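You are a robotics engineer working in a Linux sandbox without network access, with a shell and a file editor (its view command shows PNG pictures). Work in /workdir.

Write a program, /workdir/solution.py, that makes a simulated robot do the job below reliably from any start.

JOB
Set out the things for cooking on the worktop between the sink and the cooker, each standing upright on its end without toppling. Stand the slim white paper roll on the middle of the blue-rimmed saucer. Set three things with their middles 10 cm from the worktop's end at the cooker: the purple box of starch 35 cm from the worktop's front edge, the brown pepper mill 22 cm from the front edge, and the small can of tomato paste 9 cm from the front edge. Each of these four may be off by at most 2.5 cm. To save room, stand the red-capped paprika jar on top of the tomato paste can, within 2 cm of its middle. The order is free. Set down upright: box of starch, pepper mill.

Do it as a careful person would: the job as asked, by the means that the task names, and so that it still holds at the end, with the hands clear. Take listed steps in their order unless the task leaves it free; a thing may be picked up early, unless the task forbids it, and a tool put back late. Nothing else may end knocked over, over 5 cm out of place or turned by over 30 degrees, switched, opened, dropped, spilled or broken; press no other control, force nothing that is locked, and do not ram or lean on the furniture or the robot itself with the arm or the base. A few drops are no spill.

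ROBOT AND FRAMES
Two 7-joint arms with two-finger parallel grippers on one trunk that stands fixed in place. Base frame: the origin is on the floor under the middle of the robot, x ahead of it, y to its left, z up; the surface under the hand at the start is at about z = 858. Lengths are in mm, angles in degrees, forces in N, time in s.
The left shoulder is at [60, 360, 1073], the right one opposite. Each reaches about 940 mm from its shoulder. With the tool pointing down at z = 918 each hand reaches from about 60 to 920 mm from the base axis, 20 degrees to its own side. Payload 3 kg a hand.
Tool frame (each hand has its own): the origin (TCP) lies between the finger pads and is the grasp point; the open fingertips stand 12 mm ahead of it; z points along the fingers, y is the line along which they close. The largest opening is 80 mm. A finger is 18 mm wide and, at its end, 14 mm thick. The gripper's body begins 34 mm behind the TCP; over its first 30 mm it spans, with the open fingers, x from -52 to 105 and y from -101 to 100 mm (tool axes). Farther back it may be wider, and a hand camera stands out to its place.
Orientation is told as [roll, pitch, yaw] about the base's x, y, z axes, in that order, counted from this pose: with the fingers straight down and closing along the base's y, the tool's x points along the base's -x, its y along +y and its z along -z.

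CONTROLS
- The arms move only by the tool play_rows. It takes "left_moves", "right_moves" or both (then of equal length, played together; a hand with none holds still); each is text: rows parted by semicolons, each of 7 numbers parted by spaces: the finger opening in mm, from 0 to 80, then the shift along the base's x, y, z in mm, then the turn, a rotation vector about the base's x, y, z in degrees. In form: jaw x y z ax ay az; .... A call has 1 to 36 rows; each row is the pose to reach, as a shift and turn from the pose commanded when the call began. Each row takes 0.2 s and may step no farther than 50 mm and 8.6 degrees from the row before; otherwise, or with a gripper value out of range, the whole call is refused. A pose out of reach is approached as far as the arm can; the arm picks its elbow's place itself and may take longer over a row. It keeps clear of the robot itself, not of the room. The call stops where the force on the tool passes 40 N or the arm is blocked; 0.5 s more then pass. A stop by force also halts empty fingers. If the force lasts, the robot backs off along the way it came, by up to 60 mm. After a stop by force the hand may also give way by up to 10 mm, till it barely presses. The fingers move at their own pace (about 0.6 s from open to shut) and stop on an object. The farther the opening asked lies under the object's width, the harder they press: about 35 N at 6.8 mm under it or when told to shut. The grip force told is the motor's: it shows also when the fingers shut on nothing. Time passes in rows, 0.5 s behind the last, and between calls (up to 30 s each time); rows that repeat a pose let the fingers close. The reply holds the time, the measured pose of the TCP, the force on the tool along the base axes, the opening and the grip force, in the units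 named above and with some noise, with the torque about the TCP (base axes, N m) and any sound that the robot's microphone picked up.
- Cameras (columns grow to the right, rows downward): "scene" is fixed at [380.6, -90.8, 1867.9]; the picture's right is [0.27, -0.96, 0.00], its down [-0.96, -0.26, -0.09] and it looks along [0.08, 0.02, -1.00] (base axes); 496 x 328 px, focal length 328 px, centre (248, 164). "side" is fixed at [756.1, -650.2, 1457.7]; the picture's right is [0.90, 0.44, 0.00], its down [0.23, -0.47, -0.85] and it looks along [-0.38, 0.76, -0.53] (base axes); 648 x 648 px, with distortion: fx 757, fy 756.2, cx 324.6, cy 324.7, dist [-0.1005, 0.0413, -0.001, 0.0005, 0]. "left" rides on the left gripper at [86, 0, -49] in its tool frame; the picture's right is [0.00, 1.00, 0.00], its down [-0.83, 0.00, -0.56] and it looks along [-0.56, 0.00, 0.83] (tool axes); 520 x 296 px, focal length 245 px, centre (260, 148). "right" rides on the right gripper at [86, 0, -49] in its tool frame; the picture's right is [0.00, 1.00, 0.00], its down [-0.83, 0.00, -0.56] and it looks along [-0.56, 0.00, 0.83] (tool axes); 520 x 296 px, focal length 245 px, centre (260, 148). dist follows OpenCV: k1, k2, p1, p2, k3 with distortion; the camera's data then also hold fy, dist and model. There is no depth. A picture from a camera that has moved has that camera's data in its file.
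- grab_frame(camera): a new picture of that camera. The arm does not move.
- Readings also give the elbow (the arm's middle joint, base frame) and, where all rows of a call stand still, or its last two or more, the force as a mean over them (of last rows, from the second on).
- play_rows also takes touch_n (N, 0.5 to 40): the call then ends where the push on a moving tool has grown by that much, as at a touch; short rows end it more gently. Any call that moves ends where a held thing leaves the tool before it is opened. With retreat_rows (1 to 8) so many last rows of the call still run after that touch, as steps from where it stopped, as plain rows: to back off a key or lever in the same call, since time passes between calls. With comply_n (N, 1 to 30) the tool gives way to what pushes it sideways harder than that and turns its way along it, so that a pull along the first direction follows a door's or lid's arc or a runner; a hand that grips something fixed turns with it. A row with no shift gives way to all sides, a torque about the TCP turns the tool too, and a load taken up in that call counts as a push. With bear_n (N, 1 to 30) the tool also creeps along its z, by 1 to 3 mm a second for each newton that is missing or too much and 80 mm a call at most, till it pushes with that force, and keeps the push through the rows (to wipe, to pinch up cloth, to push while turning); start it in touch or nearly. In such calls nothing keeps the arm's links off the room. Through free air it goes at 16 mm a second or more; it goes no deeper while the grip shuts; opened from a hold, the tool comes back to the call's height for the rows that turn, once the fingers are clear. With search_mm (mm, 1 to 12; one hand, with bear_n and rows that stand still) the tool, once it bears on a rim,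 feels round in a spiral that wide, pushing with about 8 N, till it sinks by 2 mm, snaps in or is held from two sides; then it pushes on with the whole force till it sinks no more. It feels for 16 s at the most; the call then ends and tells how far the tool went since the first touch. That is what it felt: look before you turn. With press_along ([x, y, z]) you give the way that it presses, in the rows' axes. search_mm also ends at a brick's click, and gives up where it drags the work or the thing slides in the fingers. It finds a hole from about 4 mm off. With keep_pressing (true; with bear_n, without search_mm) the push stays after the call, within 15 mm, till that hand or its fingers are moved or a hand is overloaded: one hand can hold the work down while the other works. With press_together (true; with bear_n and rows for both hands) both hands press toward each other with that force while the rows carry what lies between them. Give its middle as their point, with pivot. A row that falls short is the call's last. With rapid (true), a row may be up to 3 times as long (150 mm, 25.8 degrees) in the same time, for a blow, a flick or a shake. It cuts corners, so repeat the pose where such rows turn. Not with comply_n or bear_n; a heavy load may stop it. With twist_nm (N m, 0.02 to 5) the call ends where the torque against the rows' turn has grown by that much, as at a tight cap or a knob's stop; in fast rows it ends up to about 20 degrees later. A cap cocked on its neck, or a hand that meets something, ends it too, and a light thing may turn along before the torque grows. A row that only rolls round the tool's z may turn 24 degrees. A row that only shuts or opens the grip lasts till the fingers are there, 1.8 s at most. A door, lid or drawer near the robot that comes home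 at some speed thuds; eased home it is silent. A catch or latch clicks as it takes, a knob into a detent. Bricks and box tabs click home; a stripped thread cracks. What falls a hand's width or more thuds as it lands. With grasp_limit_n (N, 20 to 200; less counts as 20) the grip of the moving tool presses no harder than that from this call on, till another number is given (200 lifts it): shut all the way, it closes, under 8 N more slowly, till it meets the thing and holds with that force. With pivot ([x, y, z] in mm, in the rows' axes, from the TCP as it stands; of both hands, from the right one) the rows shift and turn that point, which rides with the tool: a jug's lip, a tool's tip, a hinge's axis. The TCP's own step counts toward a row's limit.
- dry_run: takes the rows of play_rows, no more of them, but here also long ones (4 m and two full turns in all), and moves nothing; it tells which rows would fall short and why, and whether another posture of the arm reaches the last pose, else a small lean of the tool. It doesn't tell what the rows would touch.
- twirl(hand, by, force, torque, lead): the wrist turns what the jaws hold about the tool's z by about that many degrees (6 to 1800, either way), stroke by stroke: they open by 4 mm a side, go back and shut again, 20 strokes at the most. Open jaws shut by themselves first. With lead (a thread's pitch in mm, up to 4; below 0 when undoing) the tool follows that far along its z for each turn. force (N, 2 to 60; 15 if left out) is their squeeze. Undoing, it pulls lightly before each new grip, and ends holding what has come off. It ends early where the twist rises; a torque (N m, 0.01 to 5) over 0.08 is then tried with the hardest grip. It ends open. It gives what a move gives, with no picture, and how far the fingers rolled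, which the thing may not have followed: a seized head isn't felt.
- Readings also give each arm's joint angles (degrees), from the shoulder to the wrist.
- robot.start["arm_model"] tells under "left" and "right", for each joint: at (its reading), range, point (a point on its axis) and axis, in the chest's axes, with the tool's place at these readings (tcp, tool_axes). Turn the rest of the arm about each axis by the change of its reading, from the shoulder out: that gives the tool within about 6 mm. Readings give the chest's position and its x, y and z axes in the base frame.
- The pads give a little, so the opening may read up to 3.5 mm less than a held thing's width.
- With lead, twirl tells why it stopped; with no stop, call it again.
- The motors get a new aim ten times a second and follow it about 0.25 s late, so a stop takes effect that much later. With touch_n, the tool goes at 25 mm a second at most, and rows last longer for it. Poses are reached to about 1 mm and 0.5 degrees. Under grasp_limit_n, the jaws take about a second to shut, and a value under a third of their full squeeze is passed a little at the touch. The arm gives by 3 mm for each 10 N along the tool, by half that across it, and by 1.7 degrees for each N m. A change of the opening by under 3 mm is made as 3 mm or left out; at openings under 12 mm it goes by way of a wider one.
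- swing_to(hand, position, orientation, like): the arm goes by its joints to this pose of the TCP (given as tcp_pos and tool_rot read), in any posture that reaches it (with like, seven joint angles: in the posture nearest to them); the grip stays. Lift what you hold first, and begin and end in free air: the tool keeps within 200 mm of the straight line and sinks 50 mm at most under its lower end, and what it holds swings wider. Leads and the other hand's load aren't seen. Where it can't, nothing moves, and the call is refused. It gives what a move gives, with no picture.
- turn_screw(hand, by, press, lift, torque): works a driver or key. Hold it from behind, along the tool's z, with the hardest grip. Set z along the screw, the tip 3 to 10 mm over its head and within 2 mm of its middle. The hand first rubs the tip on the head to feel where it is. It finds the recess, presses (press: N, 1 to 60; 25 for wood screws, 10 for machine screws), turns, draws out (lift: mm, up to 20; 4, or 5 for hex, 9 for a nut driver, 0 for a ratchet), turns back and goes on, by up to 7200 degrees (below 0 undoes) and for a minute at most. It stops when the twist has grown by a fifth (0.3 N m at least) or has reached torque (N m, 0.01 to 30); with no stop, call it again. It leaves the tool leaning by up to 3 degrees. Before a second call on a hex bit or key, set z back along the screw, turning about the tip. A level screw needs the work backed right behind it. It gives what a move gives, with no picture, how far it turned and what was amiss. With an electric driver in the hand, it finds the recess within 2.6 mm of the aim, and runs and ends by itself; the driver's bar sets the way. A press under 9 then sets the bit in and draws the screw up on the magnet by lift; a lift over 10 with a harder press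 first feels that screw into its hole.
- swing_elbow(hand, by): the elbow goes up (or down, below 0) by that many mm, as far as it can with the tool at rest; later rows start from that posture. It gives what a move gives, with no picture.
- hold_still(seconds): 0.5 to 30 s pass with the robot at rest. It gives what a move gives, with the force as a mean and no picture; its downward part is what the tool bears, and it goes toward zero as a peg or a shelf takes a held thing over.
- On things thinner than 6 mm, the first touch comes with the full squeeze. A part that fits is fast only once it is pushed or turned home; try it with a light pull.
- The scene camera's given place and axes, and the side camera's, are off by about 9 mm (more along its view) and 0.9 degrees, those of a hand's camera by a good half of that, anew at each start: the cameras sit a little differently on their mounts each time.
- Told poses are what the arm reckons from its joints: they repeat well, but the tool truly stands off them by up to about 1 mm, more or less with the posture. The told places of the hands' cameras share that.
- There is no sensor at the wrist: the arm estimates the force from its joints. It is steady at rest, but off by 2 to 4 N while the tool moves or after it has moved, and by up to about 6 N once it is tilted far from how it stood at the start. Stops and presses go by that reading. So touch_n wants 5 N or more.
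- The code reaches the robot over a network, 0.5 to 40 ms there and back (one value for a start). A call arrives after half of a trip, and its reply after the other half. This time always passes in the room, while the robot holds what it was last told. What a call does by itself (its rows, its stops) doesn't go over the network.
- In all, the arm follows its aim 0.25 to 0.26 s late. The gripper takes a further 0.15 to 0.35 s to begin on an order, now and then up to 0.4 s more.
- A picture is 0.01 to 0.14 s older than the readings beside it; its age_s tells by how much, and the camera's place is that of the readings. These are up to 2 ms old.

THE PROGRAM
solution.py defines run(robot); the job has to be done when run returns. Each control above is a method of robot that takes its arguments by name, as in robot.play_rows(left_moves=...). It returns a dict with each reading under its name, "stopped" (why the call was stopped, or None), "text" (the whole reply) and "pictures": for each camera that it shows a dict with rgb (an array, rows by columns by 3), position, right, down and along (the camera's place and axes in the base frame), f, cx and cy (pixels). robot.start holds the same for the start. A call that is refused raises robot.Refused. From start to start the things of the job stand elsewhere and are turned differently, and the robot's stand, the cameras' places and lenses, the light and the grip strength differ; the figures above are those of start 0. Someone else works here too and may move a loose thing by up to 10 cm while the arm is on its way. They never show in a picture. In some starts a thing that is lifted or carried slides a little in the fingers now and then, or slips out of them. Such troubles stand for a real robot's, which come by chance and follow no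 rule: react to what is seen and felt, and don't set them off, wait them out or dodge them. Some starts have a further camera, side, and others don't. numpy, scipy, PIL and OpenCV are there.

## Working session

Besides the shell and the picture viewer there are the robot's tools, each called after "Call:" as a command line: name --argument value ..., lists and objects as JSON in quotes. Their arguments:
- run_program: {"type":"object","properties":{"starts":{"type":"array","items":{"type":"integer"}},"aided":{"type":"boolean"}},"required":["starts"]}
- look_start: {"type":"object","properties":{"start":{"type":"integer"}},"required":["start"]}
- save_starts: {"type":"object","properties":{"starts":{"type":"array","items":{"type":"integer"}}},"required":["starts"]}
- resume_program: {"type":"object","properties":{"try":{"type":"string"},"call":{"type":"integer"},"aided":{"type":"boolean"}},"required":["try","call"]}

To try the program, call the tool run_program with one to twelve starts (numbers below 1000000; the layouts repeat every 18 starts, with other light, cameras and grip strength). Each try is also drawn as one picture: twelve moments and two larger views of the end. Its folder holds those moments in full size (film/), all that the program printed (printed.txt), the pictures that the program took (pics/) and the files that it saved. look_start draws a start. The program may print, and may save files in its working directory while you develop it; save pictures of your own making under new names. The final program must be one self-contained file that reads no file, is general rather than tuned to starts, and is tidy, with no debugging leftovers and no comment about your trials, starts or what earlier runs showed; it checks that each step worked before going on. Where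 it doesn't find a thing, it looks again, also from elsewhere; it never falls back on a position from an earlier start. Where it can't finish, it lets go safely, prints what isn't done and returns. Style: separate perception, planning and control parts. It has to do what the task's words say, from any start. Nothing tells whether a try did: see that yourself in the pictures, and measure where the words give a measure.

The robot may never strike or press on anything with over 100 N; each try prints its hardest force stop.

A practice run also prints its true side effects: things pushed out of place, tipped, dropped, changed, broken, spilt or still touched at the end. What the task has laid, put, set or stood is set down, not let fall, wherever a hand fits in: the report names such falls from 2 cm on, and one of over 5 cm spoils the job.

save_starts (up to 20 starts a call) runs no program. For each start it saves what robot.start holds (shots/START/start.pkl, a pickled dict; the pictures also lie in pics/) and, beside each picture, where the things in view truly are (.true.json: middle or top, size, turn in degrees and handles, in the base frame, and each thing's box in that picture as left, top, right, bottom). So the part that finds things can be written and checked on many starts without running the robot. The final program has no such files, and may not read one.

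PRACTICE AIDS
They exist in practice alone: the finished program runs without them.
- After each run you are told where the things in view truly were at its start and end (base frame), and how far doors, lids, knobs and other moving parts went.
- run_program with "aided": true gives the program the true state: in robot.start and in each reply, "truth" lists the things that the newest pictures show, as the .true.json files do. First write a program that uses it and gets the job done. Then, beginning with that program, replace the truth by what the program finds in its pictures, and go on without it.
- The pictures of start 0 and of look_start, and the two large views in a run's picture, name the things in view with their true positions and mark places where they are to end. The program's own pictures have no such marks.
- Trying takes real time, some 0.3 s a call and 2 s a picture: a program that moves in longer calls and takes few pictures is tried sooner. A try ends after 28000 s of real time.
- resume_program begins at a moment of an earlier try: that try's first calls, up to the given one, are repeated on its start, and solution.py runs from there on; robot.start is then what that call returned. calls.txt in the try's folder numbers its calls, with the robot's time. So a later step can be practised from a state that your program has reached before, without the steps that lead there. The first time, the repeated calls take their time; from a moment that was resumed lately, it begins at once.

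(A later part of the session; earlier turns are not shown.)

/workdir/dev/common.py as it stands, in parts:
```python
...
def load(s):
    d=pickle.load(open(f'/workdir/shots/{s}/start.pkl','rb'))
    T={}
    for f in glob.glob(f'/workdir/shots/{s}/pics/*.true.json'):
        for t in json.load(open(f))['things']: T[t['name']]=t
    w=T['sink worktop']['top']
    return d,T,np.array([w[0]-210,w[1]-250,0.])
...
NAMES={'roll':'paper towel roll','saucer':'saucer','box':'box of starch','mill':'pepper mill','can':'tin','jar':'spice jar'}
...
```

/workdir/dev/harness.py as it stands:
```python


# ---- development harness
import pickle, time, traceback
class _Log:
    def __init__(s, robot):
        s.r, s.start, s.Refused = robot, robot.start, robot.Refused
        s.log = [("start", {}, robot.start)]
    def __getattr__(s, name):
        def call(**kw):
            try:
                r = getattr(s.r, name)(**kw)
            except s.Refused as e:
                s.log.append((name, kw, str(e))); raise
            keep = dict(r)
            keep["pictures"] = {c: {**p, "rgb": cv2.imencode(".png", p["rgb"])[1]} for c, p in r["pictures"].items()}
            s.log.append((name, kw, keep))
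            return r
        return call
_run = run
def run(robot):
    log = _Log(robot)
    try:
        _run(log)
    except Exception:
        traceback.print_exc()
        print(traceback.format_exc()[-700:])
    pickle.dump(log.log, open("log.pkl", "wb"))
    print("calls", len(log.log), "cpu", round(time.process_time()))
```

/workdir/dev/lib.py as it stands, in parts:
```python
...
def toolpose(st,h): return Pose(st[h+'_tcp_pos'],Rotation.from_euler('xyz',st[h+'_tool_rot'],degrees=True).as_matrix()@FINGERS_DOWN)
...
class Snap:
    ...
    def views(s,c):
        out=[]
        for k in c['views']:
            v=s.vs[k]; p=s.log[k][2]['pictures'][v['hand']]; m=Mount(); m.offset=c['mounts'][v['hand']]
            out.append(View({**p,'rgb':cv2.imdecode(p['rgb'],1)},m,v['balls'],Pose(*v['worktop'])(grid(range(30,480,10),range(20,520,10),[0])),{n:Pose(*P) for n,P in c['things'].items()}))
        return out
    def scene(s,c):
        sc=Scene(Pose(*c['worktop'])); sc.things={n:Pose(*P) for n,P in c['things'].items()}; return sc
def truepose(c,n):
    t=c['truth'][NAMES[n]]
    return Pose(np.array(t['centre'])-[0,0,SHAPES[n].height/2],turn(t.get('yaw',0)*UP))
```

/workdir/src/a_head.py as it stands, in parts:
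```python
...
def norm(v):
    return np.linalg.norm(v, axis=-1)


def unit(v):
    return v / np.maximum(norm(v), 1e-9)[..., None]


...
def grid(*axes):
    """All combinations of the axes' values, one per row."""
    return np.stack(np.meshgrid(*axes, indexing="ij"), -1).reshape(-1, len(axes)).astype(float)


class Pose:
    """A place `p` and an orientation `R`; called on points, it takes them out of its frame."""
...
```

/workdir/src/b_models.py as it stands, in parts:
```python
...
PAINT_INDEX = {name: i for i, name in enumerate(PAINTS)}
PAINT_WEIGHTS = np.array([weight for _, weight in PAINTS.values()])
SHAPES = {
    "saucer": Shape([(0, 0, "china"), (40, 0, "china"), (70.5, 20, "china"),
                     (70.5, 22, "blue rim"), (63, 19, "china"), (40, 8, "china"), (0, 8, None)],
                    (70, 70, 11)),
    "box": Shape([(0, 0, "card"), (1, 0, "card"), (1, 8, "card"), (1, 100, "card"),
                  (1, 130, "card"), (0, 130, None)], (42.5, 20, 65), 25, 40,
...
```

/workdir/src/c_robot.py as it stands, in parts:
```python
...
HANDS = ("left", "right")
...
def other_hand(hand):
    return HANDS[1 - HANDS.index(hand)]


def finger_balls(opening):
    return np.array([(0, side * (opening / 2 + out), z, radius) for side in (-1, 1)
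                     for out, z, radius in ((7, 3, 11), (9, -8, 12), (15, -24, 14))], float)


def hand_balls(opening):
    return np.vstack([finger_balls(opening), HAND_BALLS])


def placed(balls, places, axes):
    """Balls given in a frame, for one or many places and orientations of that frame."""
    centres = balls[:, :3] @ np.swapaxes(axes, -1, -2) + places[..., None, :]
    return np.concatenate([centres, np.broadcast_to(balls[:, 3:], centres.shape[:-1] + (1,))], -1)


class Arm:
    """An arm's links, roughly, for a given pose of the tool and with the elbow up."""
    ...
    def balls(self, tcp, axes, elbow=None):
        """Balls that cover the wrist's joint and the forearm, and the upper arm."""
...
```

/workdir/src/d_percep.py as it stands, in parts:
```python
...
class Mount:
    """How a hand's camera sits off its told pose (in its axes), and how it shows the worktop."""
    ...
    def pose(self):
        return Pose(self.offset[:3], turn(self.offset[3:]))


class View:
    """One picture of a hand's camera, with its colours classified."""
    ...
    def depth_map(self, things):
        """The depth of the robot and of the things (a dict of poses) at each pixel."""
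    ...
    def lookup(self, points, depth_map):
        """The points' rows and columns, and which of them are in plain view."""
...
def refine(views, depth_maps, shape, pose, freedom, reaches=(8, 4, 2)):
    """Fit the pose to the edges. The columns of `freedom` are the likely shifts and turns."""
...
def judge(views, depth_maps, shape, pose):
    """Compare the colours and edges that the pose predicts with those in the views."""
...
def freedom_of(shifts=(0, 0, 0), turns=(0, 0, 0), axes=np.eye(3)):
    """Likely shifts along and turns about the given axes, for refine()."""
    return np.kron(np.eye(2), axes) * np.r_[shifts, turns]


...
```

View /workdir/dev/m1.png

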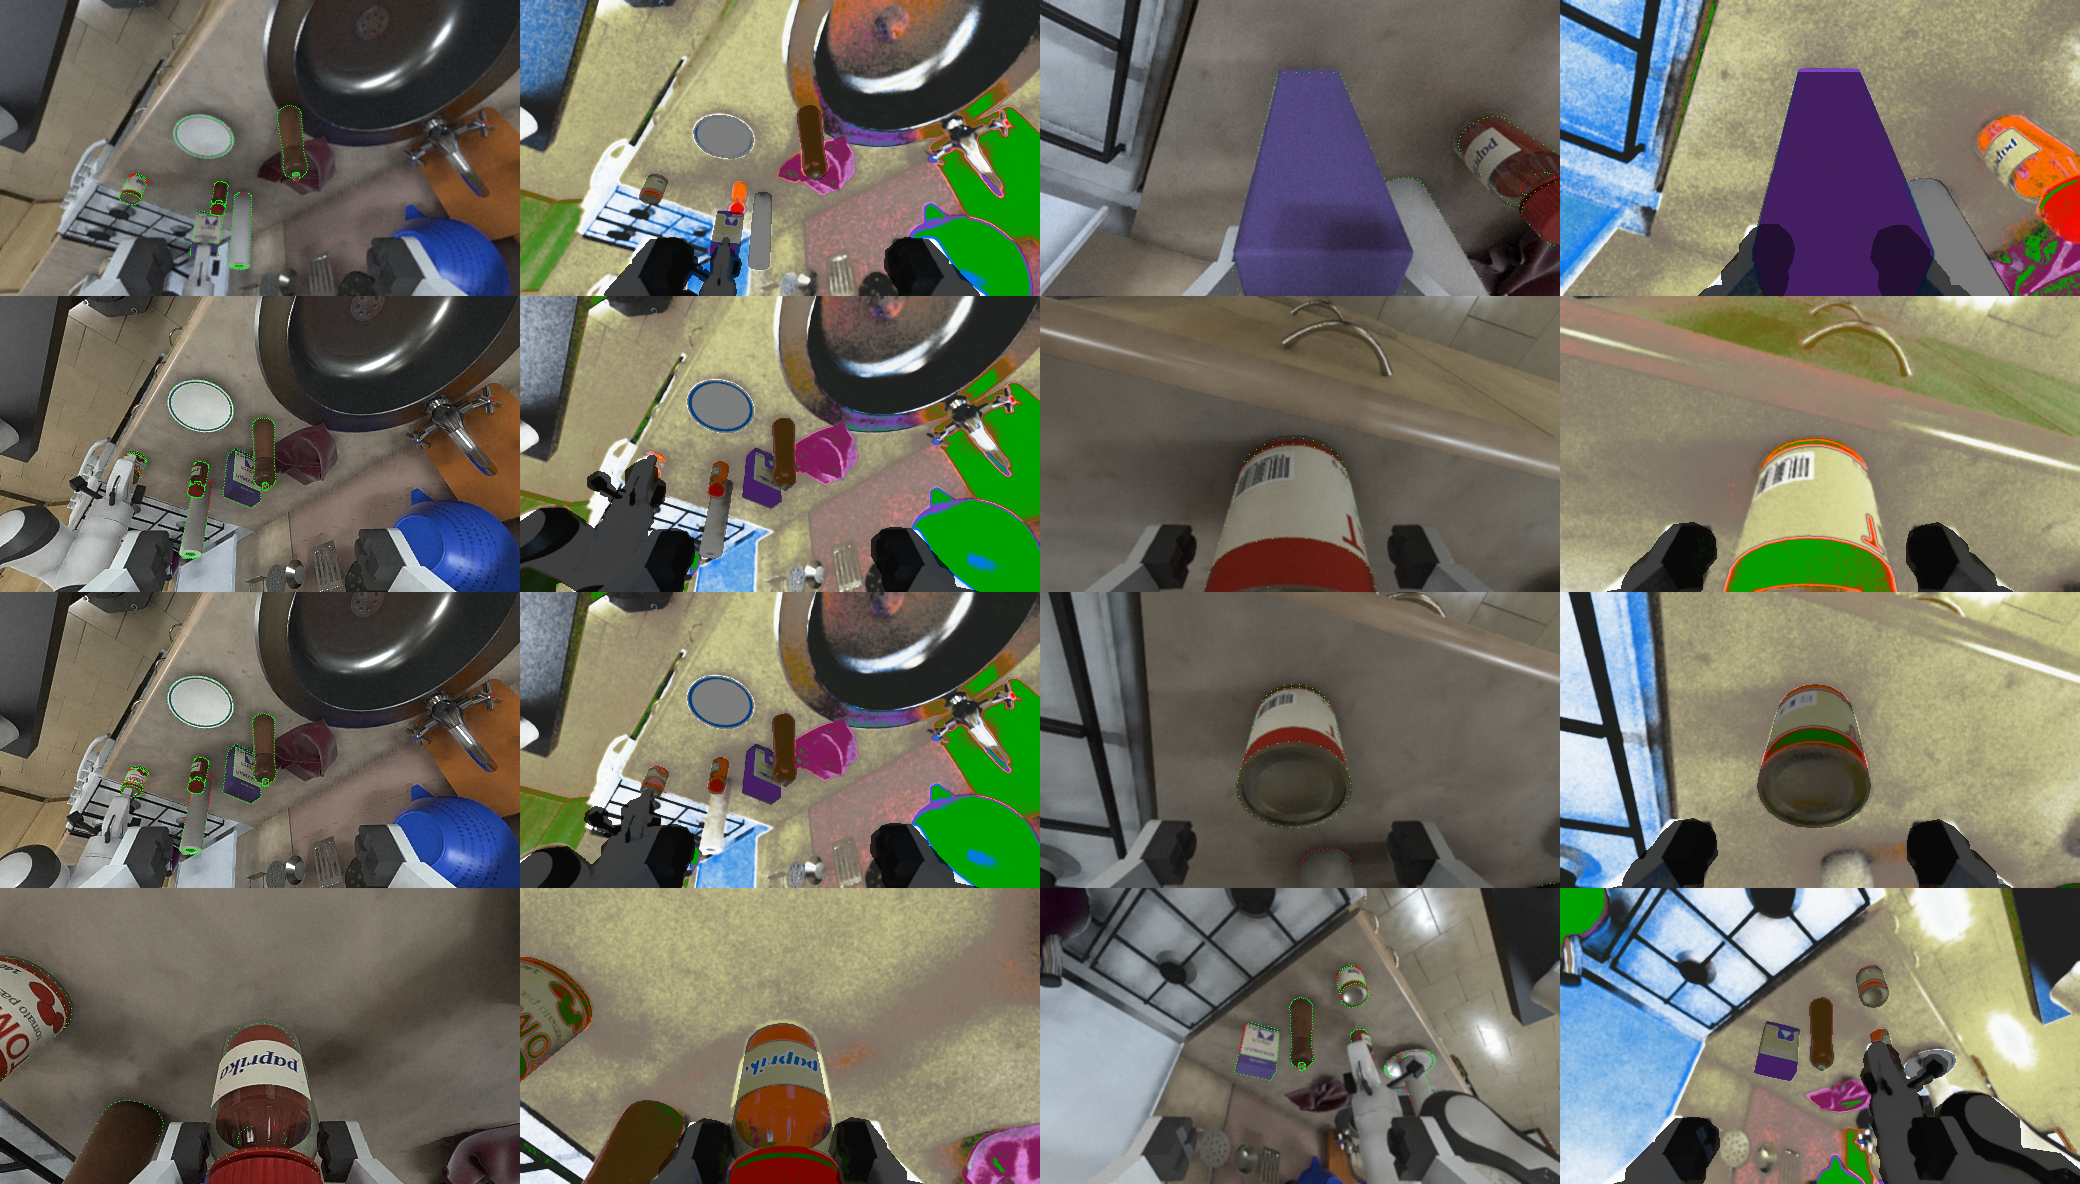

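```bash
cd /workdir/dev; export OMP_NUM_THREADS=1; cat > t13.py <<'EOF'
from lib import *
np.set_printoptions(precision=0,suppress=True,linewidth=200)
S=Snap('../runs/006_start2')
for c in S.calls:
    if c['kind']=='update' and 60<c['k']<112:
        vs=S.views(c); v=vs[1]; sc=S.scene(c)
        r,cc,seen=v.lookup(sc.worktop(grid(range(30,480,10),range(20,520,10),[0])),v.depth_map(sc.things))
        p=S.log[c['views'][1]][2]['pictures']['right']; im=cv2.imdecode(p['rgb'],1)
        print(c['k'],len(set(zip(r[seen]//10,cc[seen]//10))),v.mount.reference,'finger',np.median(im[283:294,95:110].reshape(-1,3),0),'mean',im.reshape(-1,3).mean(0))
EOF
python t13.py
cat > t14.py <<'EOF'
# colours of the paints at their true places, straight from the logs
from lib import *
import sys
out={}
for d in sys.argv[2:]:
    L=pickle.load(open(d+'/log.pkl','rb')); st=L[0][2]; T={t['name']:t for t in st['truth']}
    arms={h:Arm(st['arm_model'][h],Pose(st['chest position'])) for h in HANDS}; n=0
    for name,kw,r in L[1:]:
        if isinstance(r,str): continue
        if 'clock' in r: st=r
        for t in r.get('truth',[]): T[t['name']]=t
        if name!='grab_frame': continue
        n+=1
        if n%3 or any(NAMES[a] not in T for a in SHAPES): continue
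        h=kw['camera']; o=other_hand(h); a,b=toolpose(st,h),toolpose(st,o); p=r['pictures'][h]
        B=np.vstack([placed(finger_balls(st[h+'_opening']),a.p,a.R),placed(hand_balls(80),b.p,b.R),arms[o].balls(b.p,b.R,np.array(st[o+'_elbow']))])
        th={a:truepose({'truth':T},a) for a in SHAPES}; w=np.array(T['sink worktop']['top'])-[210,250,0]
        v=View({**p,'rgb':cv2.imdecode(p['rgb'],1)},Mount(),B,grid(range(30,480,10),range(20,520,10),[0])+w,th)
        for a,P in th.items():
            if T[NAMES[a]].get('tilt',0)>1: continue
            sh=SHAPES[a]; dm=v.depth_map({x:y for x,y in th.items() if x!=a})
            P=refine([v],[dm],sh,P,freedom_of((5,5,3)),(12,5,2)); g=judge([v],[dm],sh,P)
            if g.shown<.5 or g.quality<.3: continue
            pts=P(sh.points); rr,cc,seen=v.lookup(pts,dm); seen&=(unit(v.pose.p-pts)*(unit(sh.areas)@P.R.T)).sum(1)>.45
            for pt,k in PAINT_INDEX.items():
                m=seen&(sh.paints==k)
                if m.sum()>4 and PAINT_WEIGHTS[k]>=.5: out.setdefault(pt,[]).append((*np.median(v.features[rr[m],cc[m]],0),v.paints[k,rr[m],cc[m]].mean(),norm(P.p+[0,0,sh.height/2]-v.pose.p),g.quality))
pickle.dump(out,open(sys.argv[1],'wb'))
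EOF
time (python t14.py c1.pkl ../runs/006_start{2,4,8,9,10,11} ../runs/005_start{1,3,5} & python t14.py c2.pkl ../runs/006_start1[2-7] ../runs/005_start{6,7} ../runs/004*; wait)
python - <<'EOF'
import pickle,numpy as np
np.set_printoptions(precision=2,suppress=True,linewidth=200)
a,b=[pickle.load(open(f,'rb')) for f in('c1.pkl','c2.pkl')]
for k in a:
    A=np.array(a[k]+b[k])
    for lab,m in (('near',A[:,4]<220),('far',A[:,4]>=220)):
        if m.sum()>3: print(k,lab,m.sum(),*[np.percentile(A[m,j],[2,10,50,90,98]) for j in range(3)],'p',np.percentile(A[m,3],[2,10,50]))
EOF
```

```text
63 539 [122. 115. 106.] finger [185. 191. 197.] mean [122. 117. 111.]
66 221 [125. 117. 107.] finger [192. 199. 205.] mean [137. 136. 136.]
70 359 [131. 123. 112.] finger [204. 210. 217.] mean [146. 144. 143.]
73 525 [112. 104.  95.] finger [174. 179. 184.] mean [115. 112. 111.]
76 543 [117. 109.  99.] finger [187. 192. 198.] mean [115. 110. 107.]
79 583 [119. 110. 101.] finger [175. 180. 183.] mean [101.  91.  88.]
82 585 [131. 122. 111.] finger [181. 184. 185.] mean [109.  97.  95.]
86 411 [116. 108.  99.] finger [164. 166. 167.] mean [96. 84. 87.]
92 493 [108. 100.  91.] finger [127. 126. 124.] mean [89. 78. 80.]
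95 667 [124. 117. 108.] finger [126. 118. 107.] mean [115. 109. 113.]
98 664 [124. 117. 108.] finger [120. 112. 102.] mean [110. 104. 109.]
101 550 [112. 105.  96.] finger [107.  98.  87.] mean [99. 91. 97.]
104 401 [105.  98.  90.] finger [136. 127. 112.] mean [97. 91. 98.]
107 424 [121. 112. 103.] finger [139. 153. 167.] mean [115. 112. 122.]
110 588 [107. 100.  92.] finger [102.  93.  84.] mean [98. 93. 98.]
china far 671 [-0.1  -0.1  -0.09 -0.08 -0.07] [0.07 0.08 0.1  0.11 0.12] [0.19 0.3  0.52 0.66 0.73] p [0.73 0.82 0.93]
blue rim far 670 [-0.2  -0.15 -0.1  -0.08 -0.07] [0.09 0.12 0.17 0.26 0.36] [-0.01  0.12  0.31  0.44  0.51] p [0.78 0.87 0.91]
card near 65 [0.04 0.05 0.07 0.09 0.1 ] [0.56 0.58 0.61 0.63 0.64] [-0.65 -0.51 -0.23 -0.04  0.02] p [0.96 0.97 0.98]
card far 669 [0.01 0.03 0.06 0.09 0.1 ] [0.35 0.48 0.58 0.61 0.62] [-0.76 -0.63 -0.35 -0.12 -0.07] p [0.64 0.75 0.9 ]
cap near 58 [0.86 0.96 1.13 1.23 1.26] [-0.02 -0.01  0.02  0.06  0.11] [-0.9  -0.78 -0.68 -0.51 -0.45] p [0.52 0.84 0.92]
cap far 589 [0.49 0.75 1.03 1.19 1.25] [-0.03 -0.01  0.04  0.1   0.13] [-0.99 -0.85 -0.63 -0.42 -0.17] p [0.36 0.57 0.85]
paprika near 58 [0.33 0.4  0.54 1.03 1.11] [-0.1  -0.08 -0.03  0.01  0.02] [-0.78 -0.73 -0.62 -0.53 -0.51] p [0.67 0.72 0.83]
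paprika far 590 [0.11 0.34 0.49 0.6  1.06] [-0.12 -0.08 -0.04  0.    0.03] [-0.89 -0.8  -0.65 -0.49 -0.08] p [0.63 0.73 0.86]
band near 47 [0.71 0.92 1.05 1.07 1.11] [-0.28 -0.26 -0.21 -0.17 -0.11] [-0.91 -0.84 -0.7  -0.51 -0.3 ] p [0.15 0.26 0.45]
band far 554 [0.21 0.31 0.48 0.66 0.88] [-0.19 -0.14 -0.09 -0.05 -0.03] [-0.86 -0.63 -0.43 -0.28 -0.21] p [0.55 0.7  0.82]
wood near 44 [0.2  0.22 0.23 0.26 0.27] [-0.22 -0.21 -0.17 -0.15 -0.13] [-1.07 -0.77 -0.61 -0.43 -0.36] p [0.77 0.83 0.9 ]
wood far 630 [0.21 0.23 0.25 0.27 0.29] [-0.23 -0.21 -0.18 -0.15 -0.12] [-1.04 -0.94 -0.74 -0.59 -0.54] p [0.58 0.76 0.88]
paper near 40 [-0.09 -0.09 -0.08 -0.06 -0.05] [0.05 0.05 0.08 0.1  0.11] [0.22 0.32 0.52 0.69 0.77] p [0.72 0.79 0.93]
paper far 614 [-0.09 -0.09 -0.08 -0.06 -0.05] [0.05 0.07 0.08 0.1  0.1 ] [0.03 0.2  0.37 0.55 0.62] p [0.57 0.72 0.88]
hole near 11 [-0.1  -0.1  -0.08 -0.06 -0.05] [0.05 0.06 0.09 0.1  0.11] [-0.71 -0.38 -0.12  0.71  0.8 ] p [0.01 0.01 0.38]
hole far 223 [-0.11 -0.1  -0.09 -0.06 -0.05] [0.03 0.04 0.08 0.1  0.11] [-0.98 -0.76 -0.49 -0.11  0.09] p [0.11 0.27 0.76]
real	0m49.955s
user	1m32.015s
sys	0m0.538s
```

```bash
cd /workdir; ls; ls src dev; wc -l src/*; cat dev/build.sh
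```

```text
dev
pics
runs
shots
solution.py
src
start0
dev:
build.sh
c1.pkl
c2.pkl
cab.py
cal18.pkl
cal20.pkl
cal24.pkl
cal28.pkl
cal31.pkl
cal33.pkl
col.py
collect1.py
common.py
crop.py
harness.py
lib.py
m1.png
m2.png
m3.png
mlog.py
mont.py
o1.txt
o2.txt
probe_head.py
r10.txt
r15.txt
r2.txt
r9.txt
rect.py
replay.py
s1.pkl
s2.pkl
snap.py
sub.py
summ.py
t1.py
t10.py
t11.py
t12.py
t13.py
t14.py
t2.py
t3.py
t4.py
t5.py
t6.py
t7.py
t8.py
t9.py

src:
a_head.py
b_models.py
c_robot.py
d_percep.py
e_scene.py
f_plan.py
g_control.py
h_job.py
  110 src/a_head.py
  137 src/b_models.py
   92 src/c_robot.py
  344 src/d_percep.py
  203 src/e_scene.py
  528 src/f_plan.py
  125 src/g_control.py
  217 src/h_job.py
 1756 total
#!/bin/bash
cd /workdir
python - "$1" <<'PY'
import glob,sys
parts=[open(f).read().strip('\n') for f in sorted(glob.glob('src/[a-z]_*.py'))]
s='\n\n\n'.join(parts)+'\n'
if sys.argv[1]=='dev': s+=open('dev/harness.py').read()
open('solution.py','w').write(s)
compile(s,'solution.py','exec'); print(s.count('\n'),'lines')
PY
```

```bash
cd /workdir; cat src/a_head* src/b_models* src/c_robot*
```

```text
"""Set out the things for cooking on the worktop between the sink and the cooker.

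Parts: geometry, models of the things and the robot, perception, planning, control and the job.
Lengths are in mm and angles in degrees; poses are in the robot's base frame.
"""
import copy
import itertools
from dataclasses import dataclass, replace

import cv2
import numpy as np
from scipy import sparse
from scipy.sparse import csgraph
from scipy.spatial import cKDTree
from scipy.spatial.transform import Rotation

# ======================================================================================
# Geometry
# ======================================================================================

UP = np.array([0.0, 0.0, 1.0])
FINGERS_DOWN = np.diag([-1.0, 1.0, -1.0])


def norm(v):
    return np.linalg.norm(v, axis=-1)


def unit(v):
    return v / np.maximum(norm(v), 1e-9)[..., None]


def turn(vector):
    """The rotation matrix of a rotation vector in degrees."""
    return Rotation.from_rotvec(np.array(vector, float), degrees=True).as_matrix()


def turn_vector(matrix):
    return Rotation.from_matrix(matrix).as_rotvec(degrees=True)


def angle_between(a, b):
    return np.degrees(np.arccos(np.clip(unit(a) @ unit(b), -1, 1)))


def heading_of(v):
    return np.degrees(np.arctan2(v[..., 1], v[..., 0]))


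def wrapped(angle):
    return (angle + 180) % 360 - 180


def grid(*axes):
    """All combinations of the axes' values, one per row."""
    return np.stack(np.meshgrid(*axes, indexing="ij"), -1).reshape(-1, len(axes)).astype(float)


class Pose:
    """A place `p` and an orientation `R`; called on points, it takes them out of its frame."""

    def __init__(self, p=(0, 0, 0), R=np.eye(3)):
        self.p, self.R = np.array(p, float), np.array(R, float)

    def __call__(self, points):
        return np.asarray(points) @ self.R.T + self.p

    def __matmul__(self, other):
        return Pose(self(other.p), self.R @ other.R)

    def local(self, points):
        return (np.asarray(points) - self.p) @ self.R

    def inverse(self):
        return Pose(-self.p @ self.R, self.R.T)

    def moved(self, shift=(0, 0, 0), rotation=(0, 0, 0)):
        """Shifted, and turned about its own origin, along the outer frame's axes."""
        return Pose(self.p + shift, turn(rotation) @ self.R)


def tool_axes(stances):
    """The tool's orientations. A stance is (x, y, z, yaw, lean): the fingers point down, lean
    away from the camera's side by `lean` and are turned by `yaw`; they always close level.
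    """
    yaw, lean = np.radians(stances[..., 3]), np.radians(stances[..., 4])
    ahead = np.stack([np.cos(yaw), np.sin(yaw), 0 * yaw], -1)
    along = ahead * np.sin(lean)[..., None] - UP * np.cos(lean)[..., None]
    across = np.cross(UP, ahead)
    return np.stack([np.cross(across, along), across, along], -1)


def tool_pose(stance):
    return Pose(stance[:3], tool_axes(stance))


def raised(stances, by):
    return stances + np.array([0, 0, by, 0, 0])


def distance_between(start, end):
    """Between two stances; a degree of turn counts as 3 mm."""
    return max(norm(end[:3] - start[:3]), 3 * norm(end[3:] - start[3:]))


def legs(corners, longest):
    """The stances after the first that split the way into straight legs of limited length."""
    return np.vstack([np.linspace(a, b, int(distance_between(a, b) / longest) + 2)[1:]
                      for a, b in zip(corners, corners[1:])])


# ======================================================================================
# Models of the things
# ======================================================================================

class Shape:
    """A solid swept along z: an outline, scaled at each height by a painted profile.

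    `profile` lists (scale, z, paint up to the next entry) from the foot's middle round the
    outside to the top's middle. The origin is the middle of the foot.
    """

    def __init__(self, profile, half, grip_depth=0.0, grip_width=0.0, label=None):
        self.half = np.array(half[:2], float)
        self.height = float(half[2]) * 2
        self.round = label is None
        self.radius = float(self.half[0] if self.round else norm(self.half))
        self.grip_depth, self.grip_width = grip_depth, grip_width
        self.profile = profile
        self._build_mesh(label)
        self.balls = self._cover()

    def _outline(self):
        if self.round:
            angles = np.radians(np.arange(0, 360, 10))
            return np.stack([np.cos(angles), np.sin(angles)], -1)
        corners = self.half * [[1, -1], [1, 1], [-1, 1], [-1, -1], [1, -1]]
        return np.vstack([np.linspace(a, b, int(norm(b - a) / 8), endpoint=False)
                          for a, b in zip(corners, corners[1:])])

    def _build_mesh(self, label):
        outline = self._outline()
        rings, paints = [], []
        for (r0, z0, paint), (r1, z1, _) in zip(self.profile, self.profile[1:]):
            count = int(np.hypot((r1 - r0) * norm(outline).min(), z1 - z0) / 9) + 1
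            rings += list(np.linspace((r0, z0), (r1, z1), count, endpoint=False))
            paints += [PAINT_INDEX[paint]] * count
        rings = np.array(rings + [self.profile[-1][:2]])
        here = np.dstack([rings[:, :1, None] * outline,
                          np.repeat(rings[:, 1:], len(outline), 1)])
        onward = np.roll(here, -1, 1)
        middles = (here[:-1] + here[1:] + onward[:-1] + onward[1:]) / 4
        areas = np.cross(onward[1:] - here[:-1], here[1:] - onward[:-1]) / 2
        faces = np.arange(areas[..., 0].size).reshape(areas.shape[:2])
        self.points = middles.reshape(-1, 3)
        self.areas = areas.reshape(-1, 3)
        self.paints = np.repeat(paints, len(outline))
        if label:
            paint, low, high = label
            wide = np.abs(unit(self.areas)[:, 1]) > 0.9
            self.paints[wide & (self.points[:, 2] > low) & (self.points[:, 2] < high)] = (
                PAINT_INDEX[paint])
        starts = np.vstack([here[1:-1].reshape(-1, 3), here[:-1].reshape(-1, 3)])
        ends = np.vstack([onward[1:-1].reshape(-1, 3), here[1:].reshape(-1, 3)])
        self.edge_points, self.edge_vectors = (starts + ends) / 2, ends - starts
        self.edge_faces = np.stack([np.r_[faces[:-1].ravel(), np.roll(faces, 1, 1).ravel()],
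                                    np.r_[faces[1:].ravel(), faces.ravel()]], -1)
        self.corners = here[:, ::2 if self.round else 1].reshape(-1, 3)

    def _cover(self):
        """Balls (x, y, z, radius) that stand in for the solid when it is carried."""
        radius = 15
        if self.round:
            angles = np.radians(np.arange(0, 360, 60))
            ring = np.stack([np.cos(angles), np.sin(angles)], -1) * (self.radius - radius + 1)
        else:
            ring = grid((-1, 0, 1), (-1, 1)) * (self.half - radius + 3)
        heights = np.linspace(radius, self.height - radius, int(self.height / 35) + 1)
        return np.array([(x, y, z, radius) for z in heights for x, y in ring])

    def squeezed(self, width):
        """The shape as it looks when the fingers press it to that width along its y."""
        shape, scale = copy.copy(self), np.array([1, min(width / self.grip_width, 1), 1])
        shape.points, shape.areas = self.points * scale, self.areas / scale
        shape.edge_points, shape.edge_vectors = self.edge_points * scale, self.edge_vectors * scale
        return shape

    def hides(self, points, eye):
        """Which of its own points the solid hides from the eye (all in its frame)."""
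        if not self.round:
            return np.zeros(len(points), bool)
        trail = points[:, None] + unit(eye - points)[:, None] * np.arange(6, 70, 5.0)[:, None]
        r, z = norm(trail[..., :2]), trail[..., 2]
        crossings = np.zeros(r.shape, int)
        for (r0, z0, _), (r1, z1, _) in zip(self.profile, self.profile[1:]):
            if z0 != z1:
                wall = r0 + (r1 - r0) * (z - z0) / (z1 - z0)
                crossings += ((z > z0) != (z > z1)) & (r < wall - 1)
        return (crossings % 2).any(1)

    def distance(self, points):
        """From points in its frame to its bounding cylinder or box; negative inside."""
        upward = np.abs(points[..., 2:] - self.height / 2) - self.height / 2
        sideways = (norm(points[..., :2])[..., None] - self.radius if self.round
                    else np.abs(points[..., :2]) - self.half)
        excess = np.concatenate([sideways, upward], -1)
        return norm(np.maximum(excess, 0)) + np.minimum(excess.max(-1), 0)


# What each paint may look like, as colours of COLOURS, and how much it tells of a thing.
PAINTS = {
    "paper": (("white",), 1.0),
    "hole": (("dark", "worktop"), 1.0),
    "china": (("white",), 1.0),
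    "blue rim": (("white", "blue"), 1.0),
    "wood": (("brown", "pale red"), 1.0),
    "card": (("purple",), 1.0),
    "card label": (("purple", "cream", "white", "worktop"), 0.2),
    "cap": (("red", "pale red", "pink"), 1.5),
    "band": (("red", "pale red", "paprika"), 2.0),
    "can label": (("cream", "white", "worktop"), 0.4),
    "paprika": (("paprika", "red", "pale red", "cream", "white"), 0.5),
    "metal": (("dark", "worktop", "white", "cream"), 0.3),
    "clear": ((), 0.0),
}
PAINT_INDEX = {name: i for i, name in enumerate(PAINTS)}
PAINT_WEIGHTS = np.array([weight for _, weight in PAINTS.values()])

SHAPES = {
    "saucer": Shape([(0, 0, "china"), (40, 0, "china"), (70.5, 20, "china"),
                     (70.5, 22, "blue rim"), (63, 19, "china"), (40, 8, "china"), (0, 8, None)],
                    (70, 70, 11)),
    "box": Shape([(0, 0, "card"), (1, 0, "card"), (1, 8, "card"), (1, 100, "card"),
                  (1, 130, "card"), (0, 130, None)], (42.5, 20, 65), 25, 40,
                 label=("card label", 8, 100)),
    "jar": Shape([(0, 4, "paprika"), (21, 4, "paprika"), (21, 62, "paprika"), (10, 62, "clear"),
                  (10, 78, "cap"), (20.2, 78, "cap"), (20.2, 95, "cap"), (0, 95, None)],
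                 (24, 24, 47.5), 26, 48),
    "can": Shape([(0, 2, "metal"), (27, 2, "band"), (27, 7, "can label"), (27, 53, "band"),
                  (27, 66, "metal"), (26.5, 70, "metal"), (0, 70, None)], (27, 27, 35), 26, 53),
    "mill": Shape([(0, 0, "wood"), (26, 0, "wood"), (27, 4, "wood"), (21, 105, "wood"),
                   (20, 125, "wood"), (22.3, 150, "wood"), (20.3, 163, "wood"), (14, 169, "wood"),
                   (6, 170, "metal"), (6, 179, "metal"), (0, 179, None)], (28, 28, 90), 28, 45),
    "roll": Shape([(0, 0, "hole"), (14, 0, "paper"), (28, 0, "paper"), (28, 215, "paper"),
                   (14, 215, "hole"), (0, 215, None)], (28, 28, 107.5), 26, 56),
}


# ======================================================================================
# Model of the robot
# ======================================================================================

HANDS = ("left", "right")
OPEN = 80.0
PAD_GIVE = 1.2  # by which the opening reads less than the width of a held thing
YAW_RANGES = {"left": (-210, 120), "right": (-120, 210)}

# Balls (x, y, z, radius) in the tool's frame that cover the gripper's body, camera and wrist.
HAND_BALLS = np.array(
    [(0, y, -66, 34) for y in (-70, -46, -23, 0, 23, 46, 70)]
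    + [(0, y, -52, 19) for y in (-84, 84)]
    + [(-27, y, -62, 28) for y in (-18, 18)]
    + [(94, 0, -59, 23), (68, 0, -78, 15), (46, 0, -90, 15)]
    + [(0, y, -122, 33) for y in (-60, 60)]
    + [(0, 0, z, 50) for z in (-130, -170, -210, -243)], float)


def other_hand(hand):
    return HANDS[1 - HANDS.index(hand)]


def finger_balls(opening):
    return np.array([(0, side * (opening / 2 + out), z, radius) for side in (-1, 1)
                     for out, z, radius in ((7, 3, 11), (9, -8, 12), (15, -24, 14))], float)


def hand_balls(opening):
    return np.vstack([finger_balls(opening), HAND_BALLS])


def placed(balls, places, axes):
    """Balls given in a frame, for one or many places and orientations of that frame."""
    centres = balls[:, :3] @ np.swapaxes(axes, -1, -2) + places[..., None, :]
    return np.concatenate([centres, np.broadcast_to(balls[:, 3:], centres.shape[:-1] + (1,))], -1)


class Arm:
    """An arm's links, roughly, for a given pose of the tool and with the elbow up."""

    def __init__(self, model, chest):
        points, axes = np.array(model["point"]), np.array(model["axis"])
        tool = Pose(model["tcp"], np.array(model["tool_axes"]).T)
        wrist = tool.local(points[5])
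        self.shoulder = chest(points[0])
        self.upper, self.fore = norm(points[3] - points[1]), norm(points[5] - points[3])
        self.wrist_back, self.wrist_aside = -wrist[2], norm(wrist[:2])
        sense = np.sign(axes[6] @ tool.R[:, 2])
        self.twist_range = np.sort(
            -heading_of(wrist) + sense * (np.array(model["range"][6]) - model["at"][6]))

    def _elbow(self, wrist):
        line = wrist - self.shoulder
        span = np.clip(norm(line), 1, self.upper + self.fore)[..., None]
        ahead = (self.upper ** 2 - self.fore ** 2 + span ** 2) / (2 * span)
        along = unit(line)
        above = unit(UP - along * along[..., 2:])
        return (self.shoulder + ahead * along
                + np.sqrt(np.maximum(self.upper ** 2 - ahead ** 2, 0)) * above)

    def joints(self, tcp, axes, elbow=None):
        """The elbow and the wrist's middle for tool places `tcp` and orientations `axes`."""
        along = axes[..., 2]
        neck = tcp - self.wrist_back * along
        at_elbow = self._elbow(neck) if elbow is None else elbow
        for _ in range(2):
            back = at_elbow + 80 * UP - neck
            wrist = neck + self.wrist_aside * unit(back - along * (back * along).sum(-1)[..., None])
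            at_elbow = self._elbow(wrist) if elbow is None else elbow
        return at_elbow, wrist

    def spare_reach(self, tcp, axes):
        """How far the arm is from being stretched, folded, or twisted to its limit."""
        wrist = self.joints(tcp, axes)[1]
        span = norm(wrist - self.shoulder)
        middle = self.twist_range.mean()
        twist = -heading_of(np.einsum("...i,...ij->...j", wrist - tcp, axes))
        spare_twist = np.ptp(self.twist_range) / 2 - 20 - np.abs(wrapped(twist - middle))
        return np.minimum.reduce([self.upper + self.fore - 12 - span, span - 210, 2 * spare_twist])

    def balls(self, tcp, axes, elbow=None):
        """Balls that cover the wrist's joint and the forearm, and the upper arm."""
        elbow, wrist = self.joints(tcp, axes, elbow)
        across = unit(np.cross(axes[..., 2], wrist - tcp))
        places = [(wrist + side * across, 56) for side in (-70, 0, 70)]
        places += [(wrist + (elbow - wrist) * k + 30 * UP, 72) for k in (0.25, 0.5, 0.75)]
        places += [(elbow + (self.shoulder - elbow) * k, 85) for k in (0, 0.33, 0.66)]
        return np.stack([np.concatenate([p, np.full(p.shape[:-1] + (1,), r)], -1)
                         for p, r in places], -2)
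```

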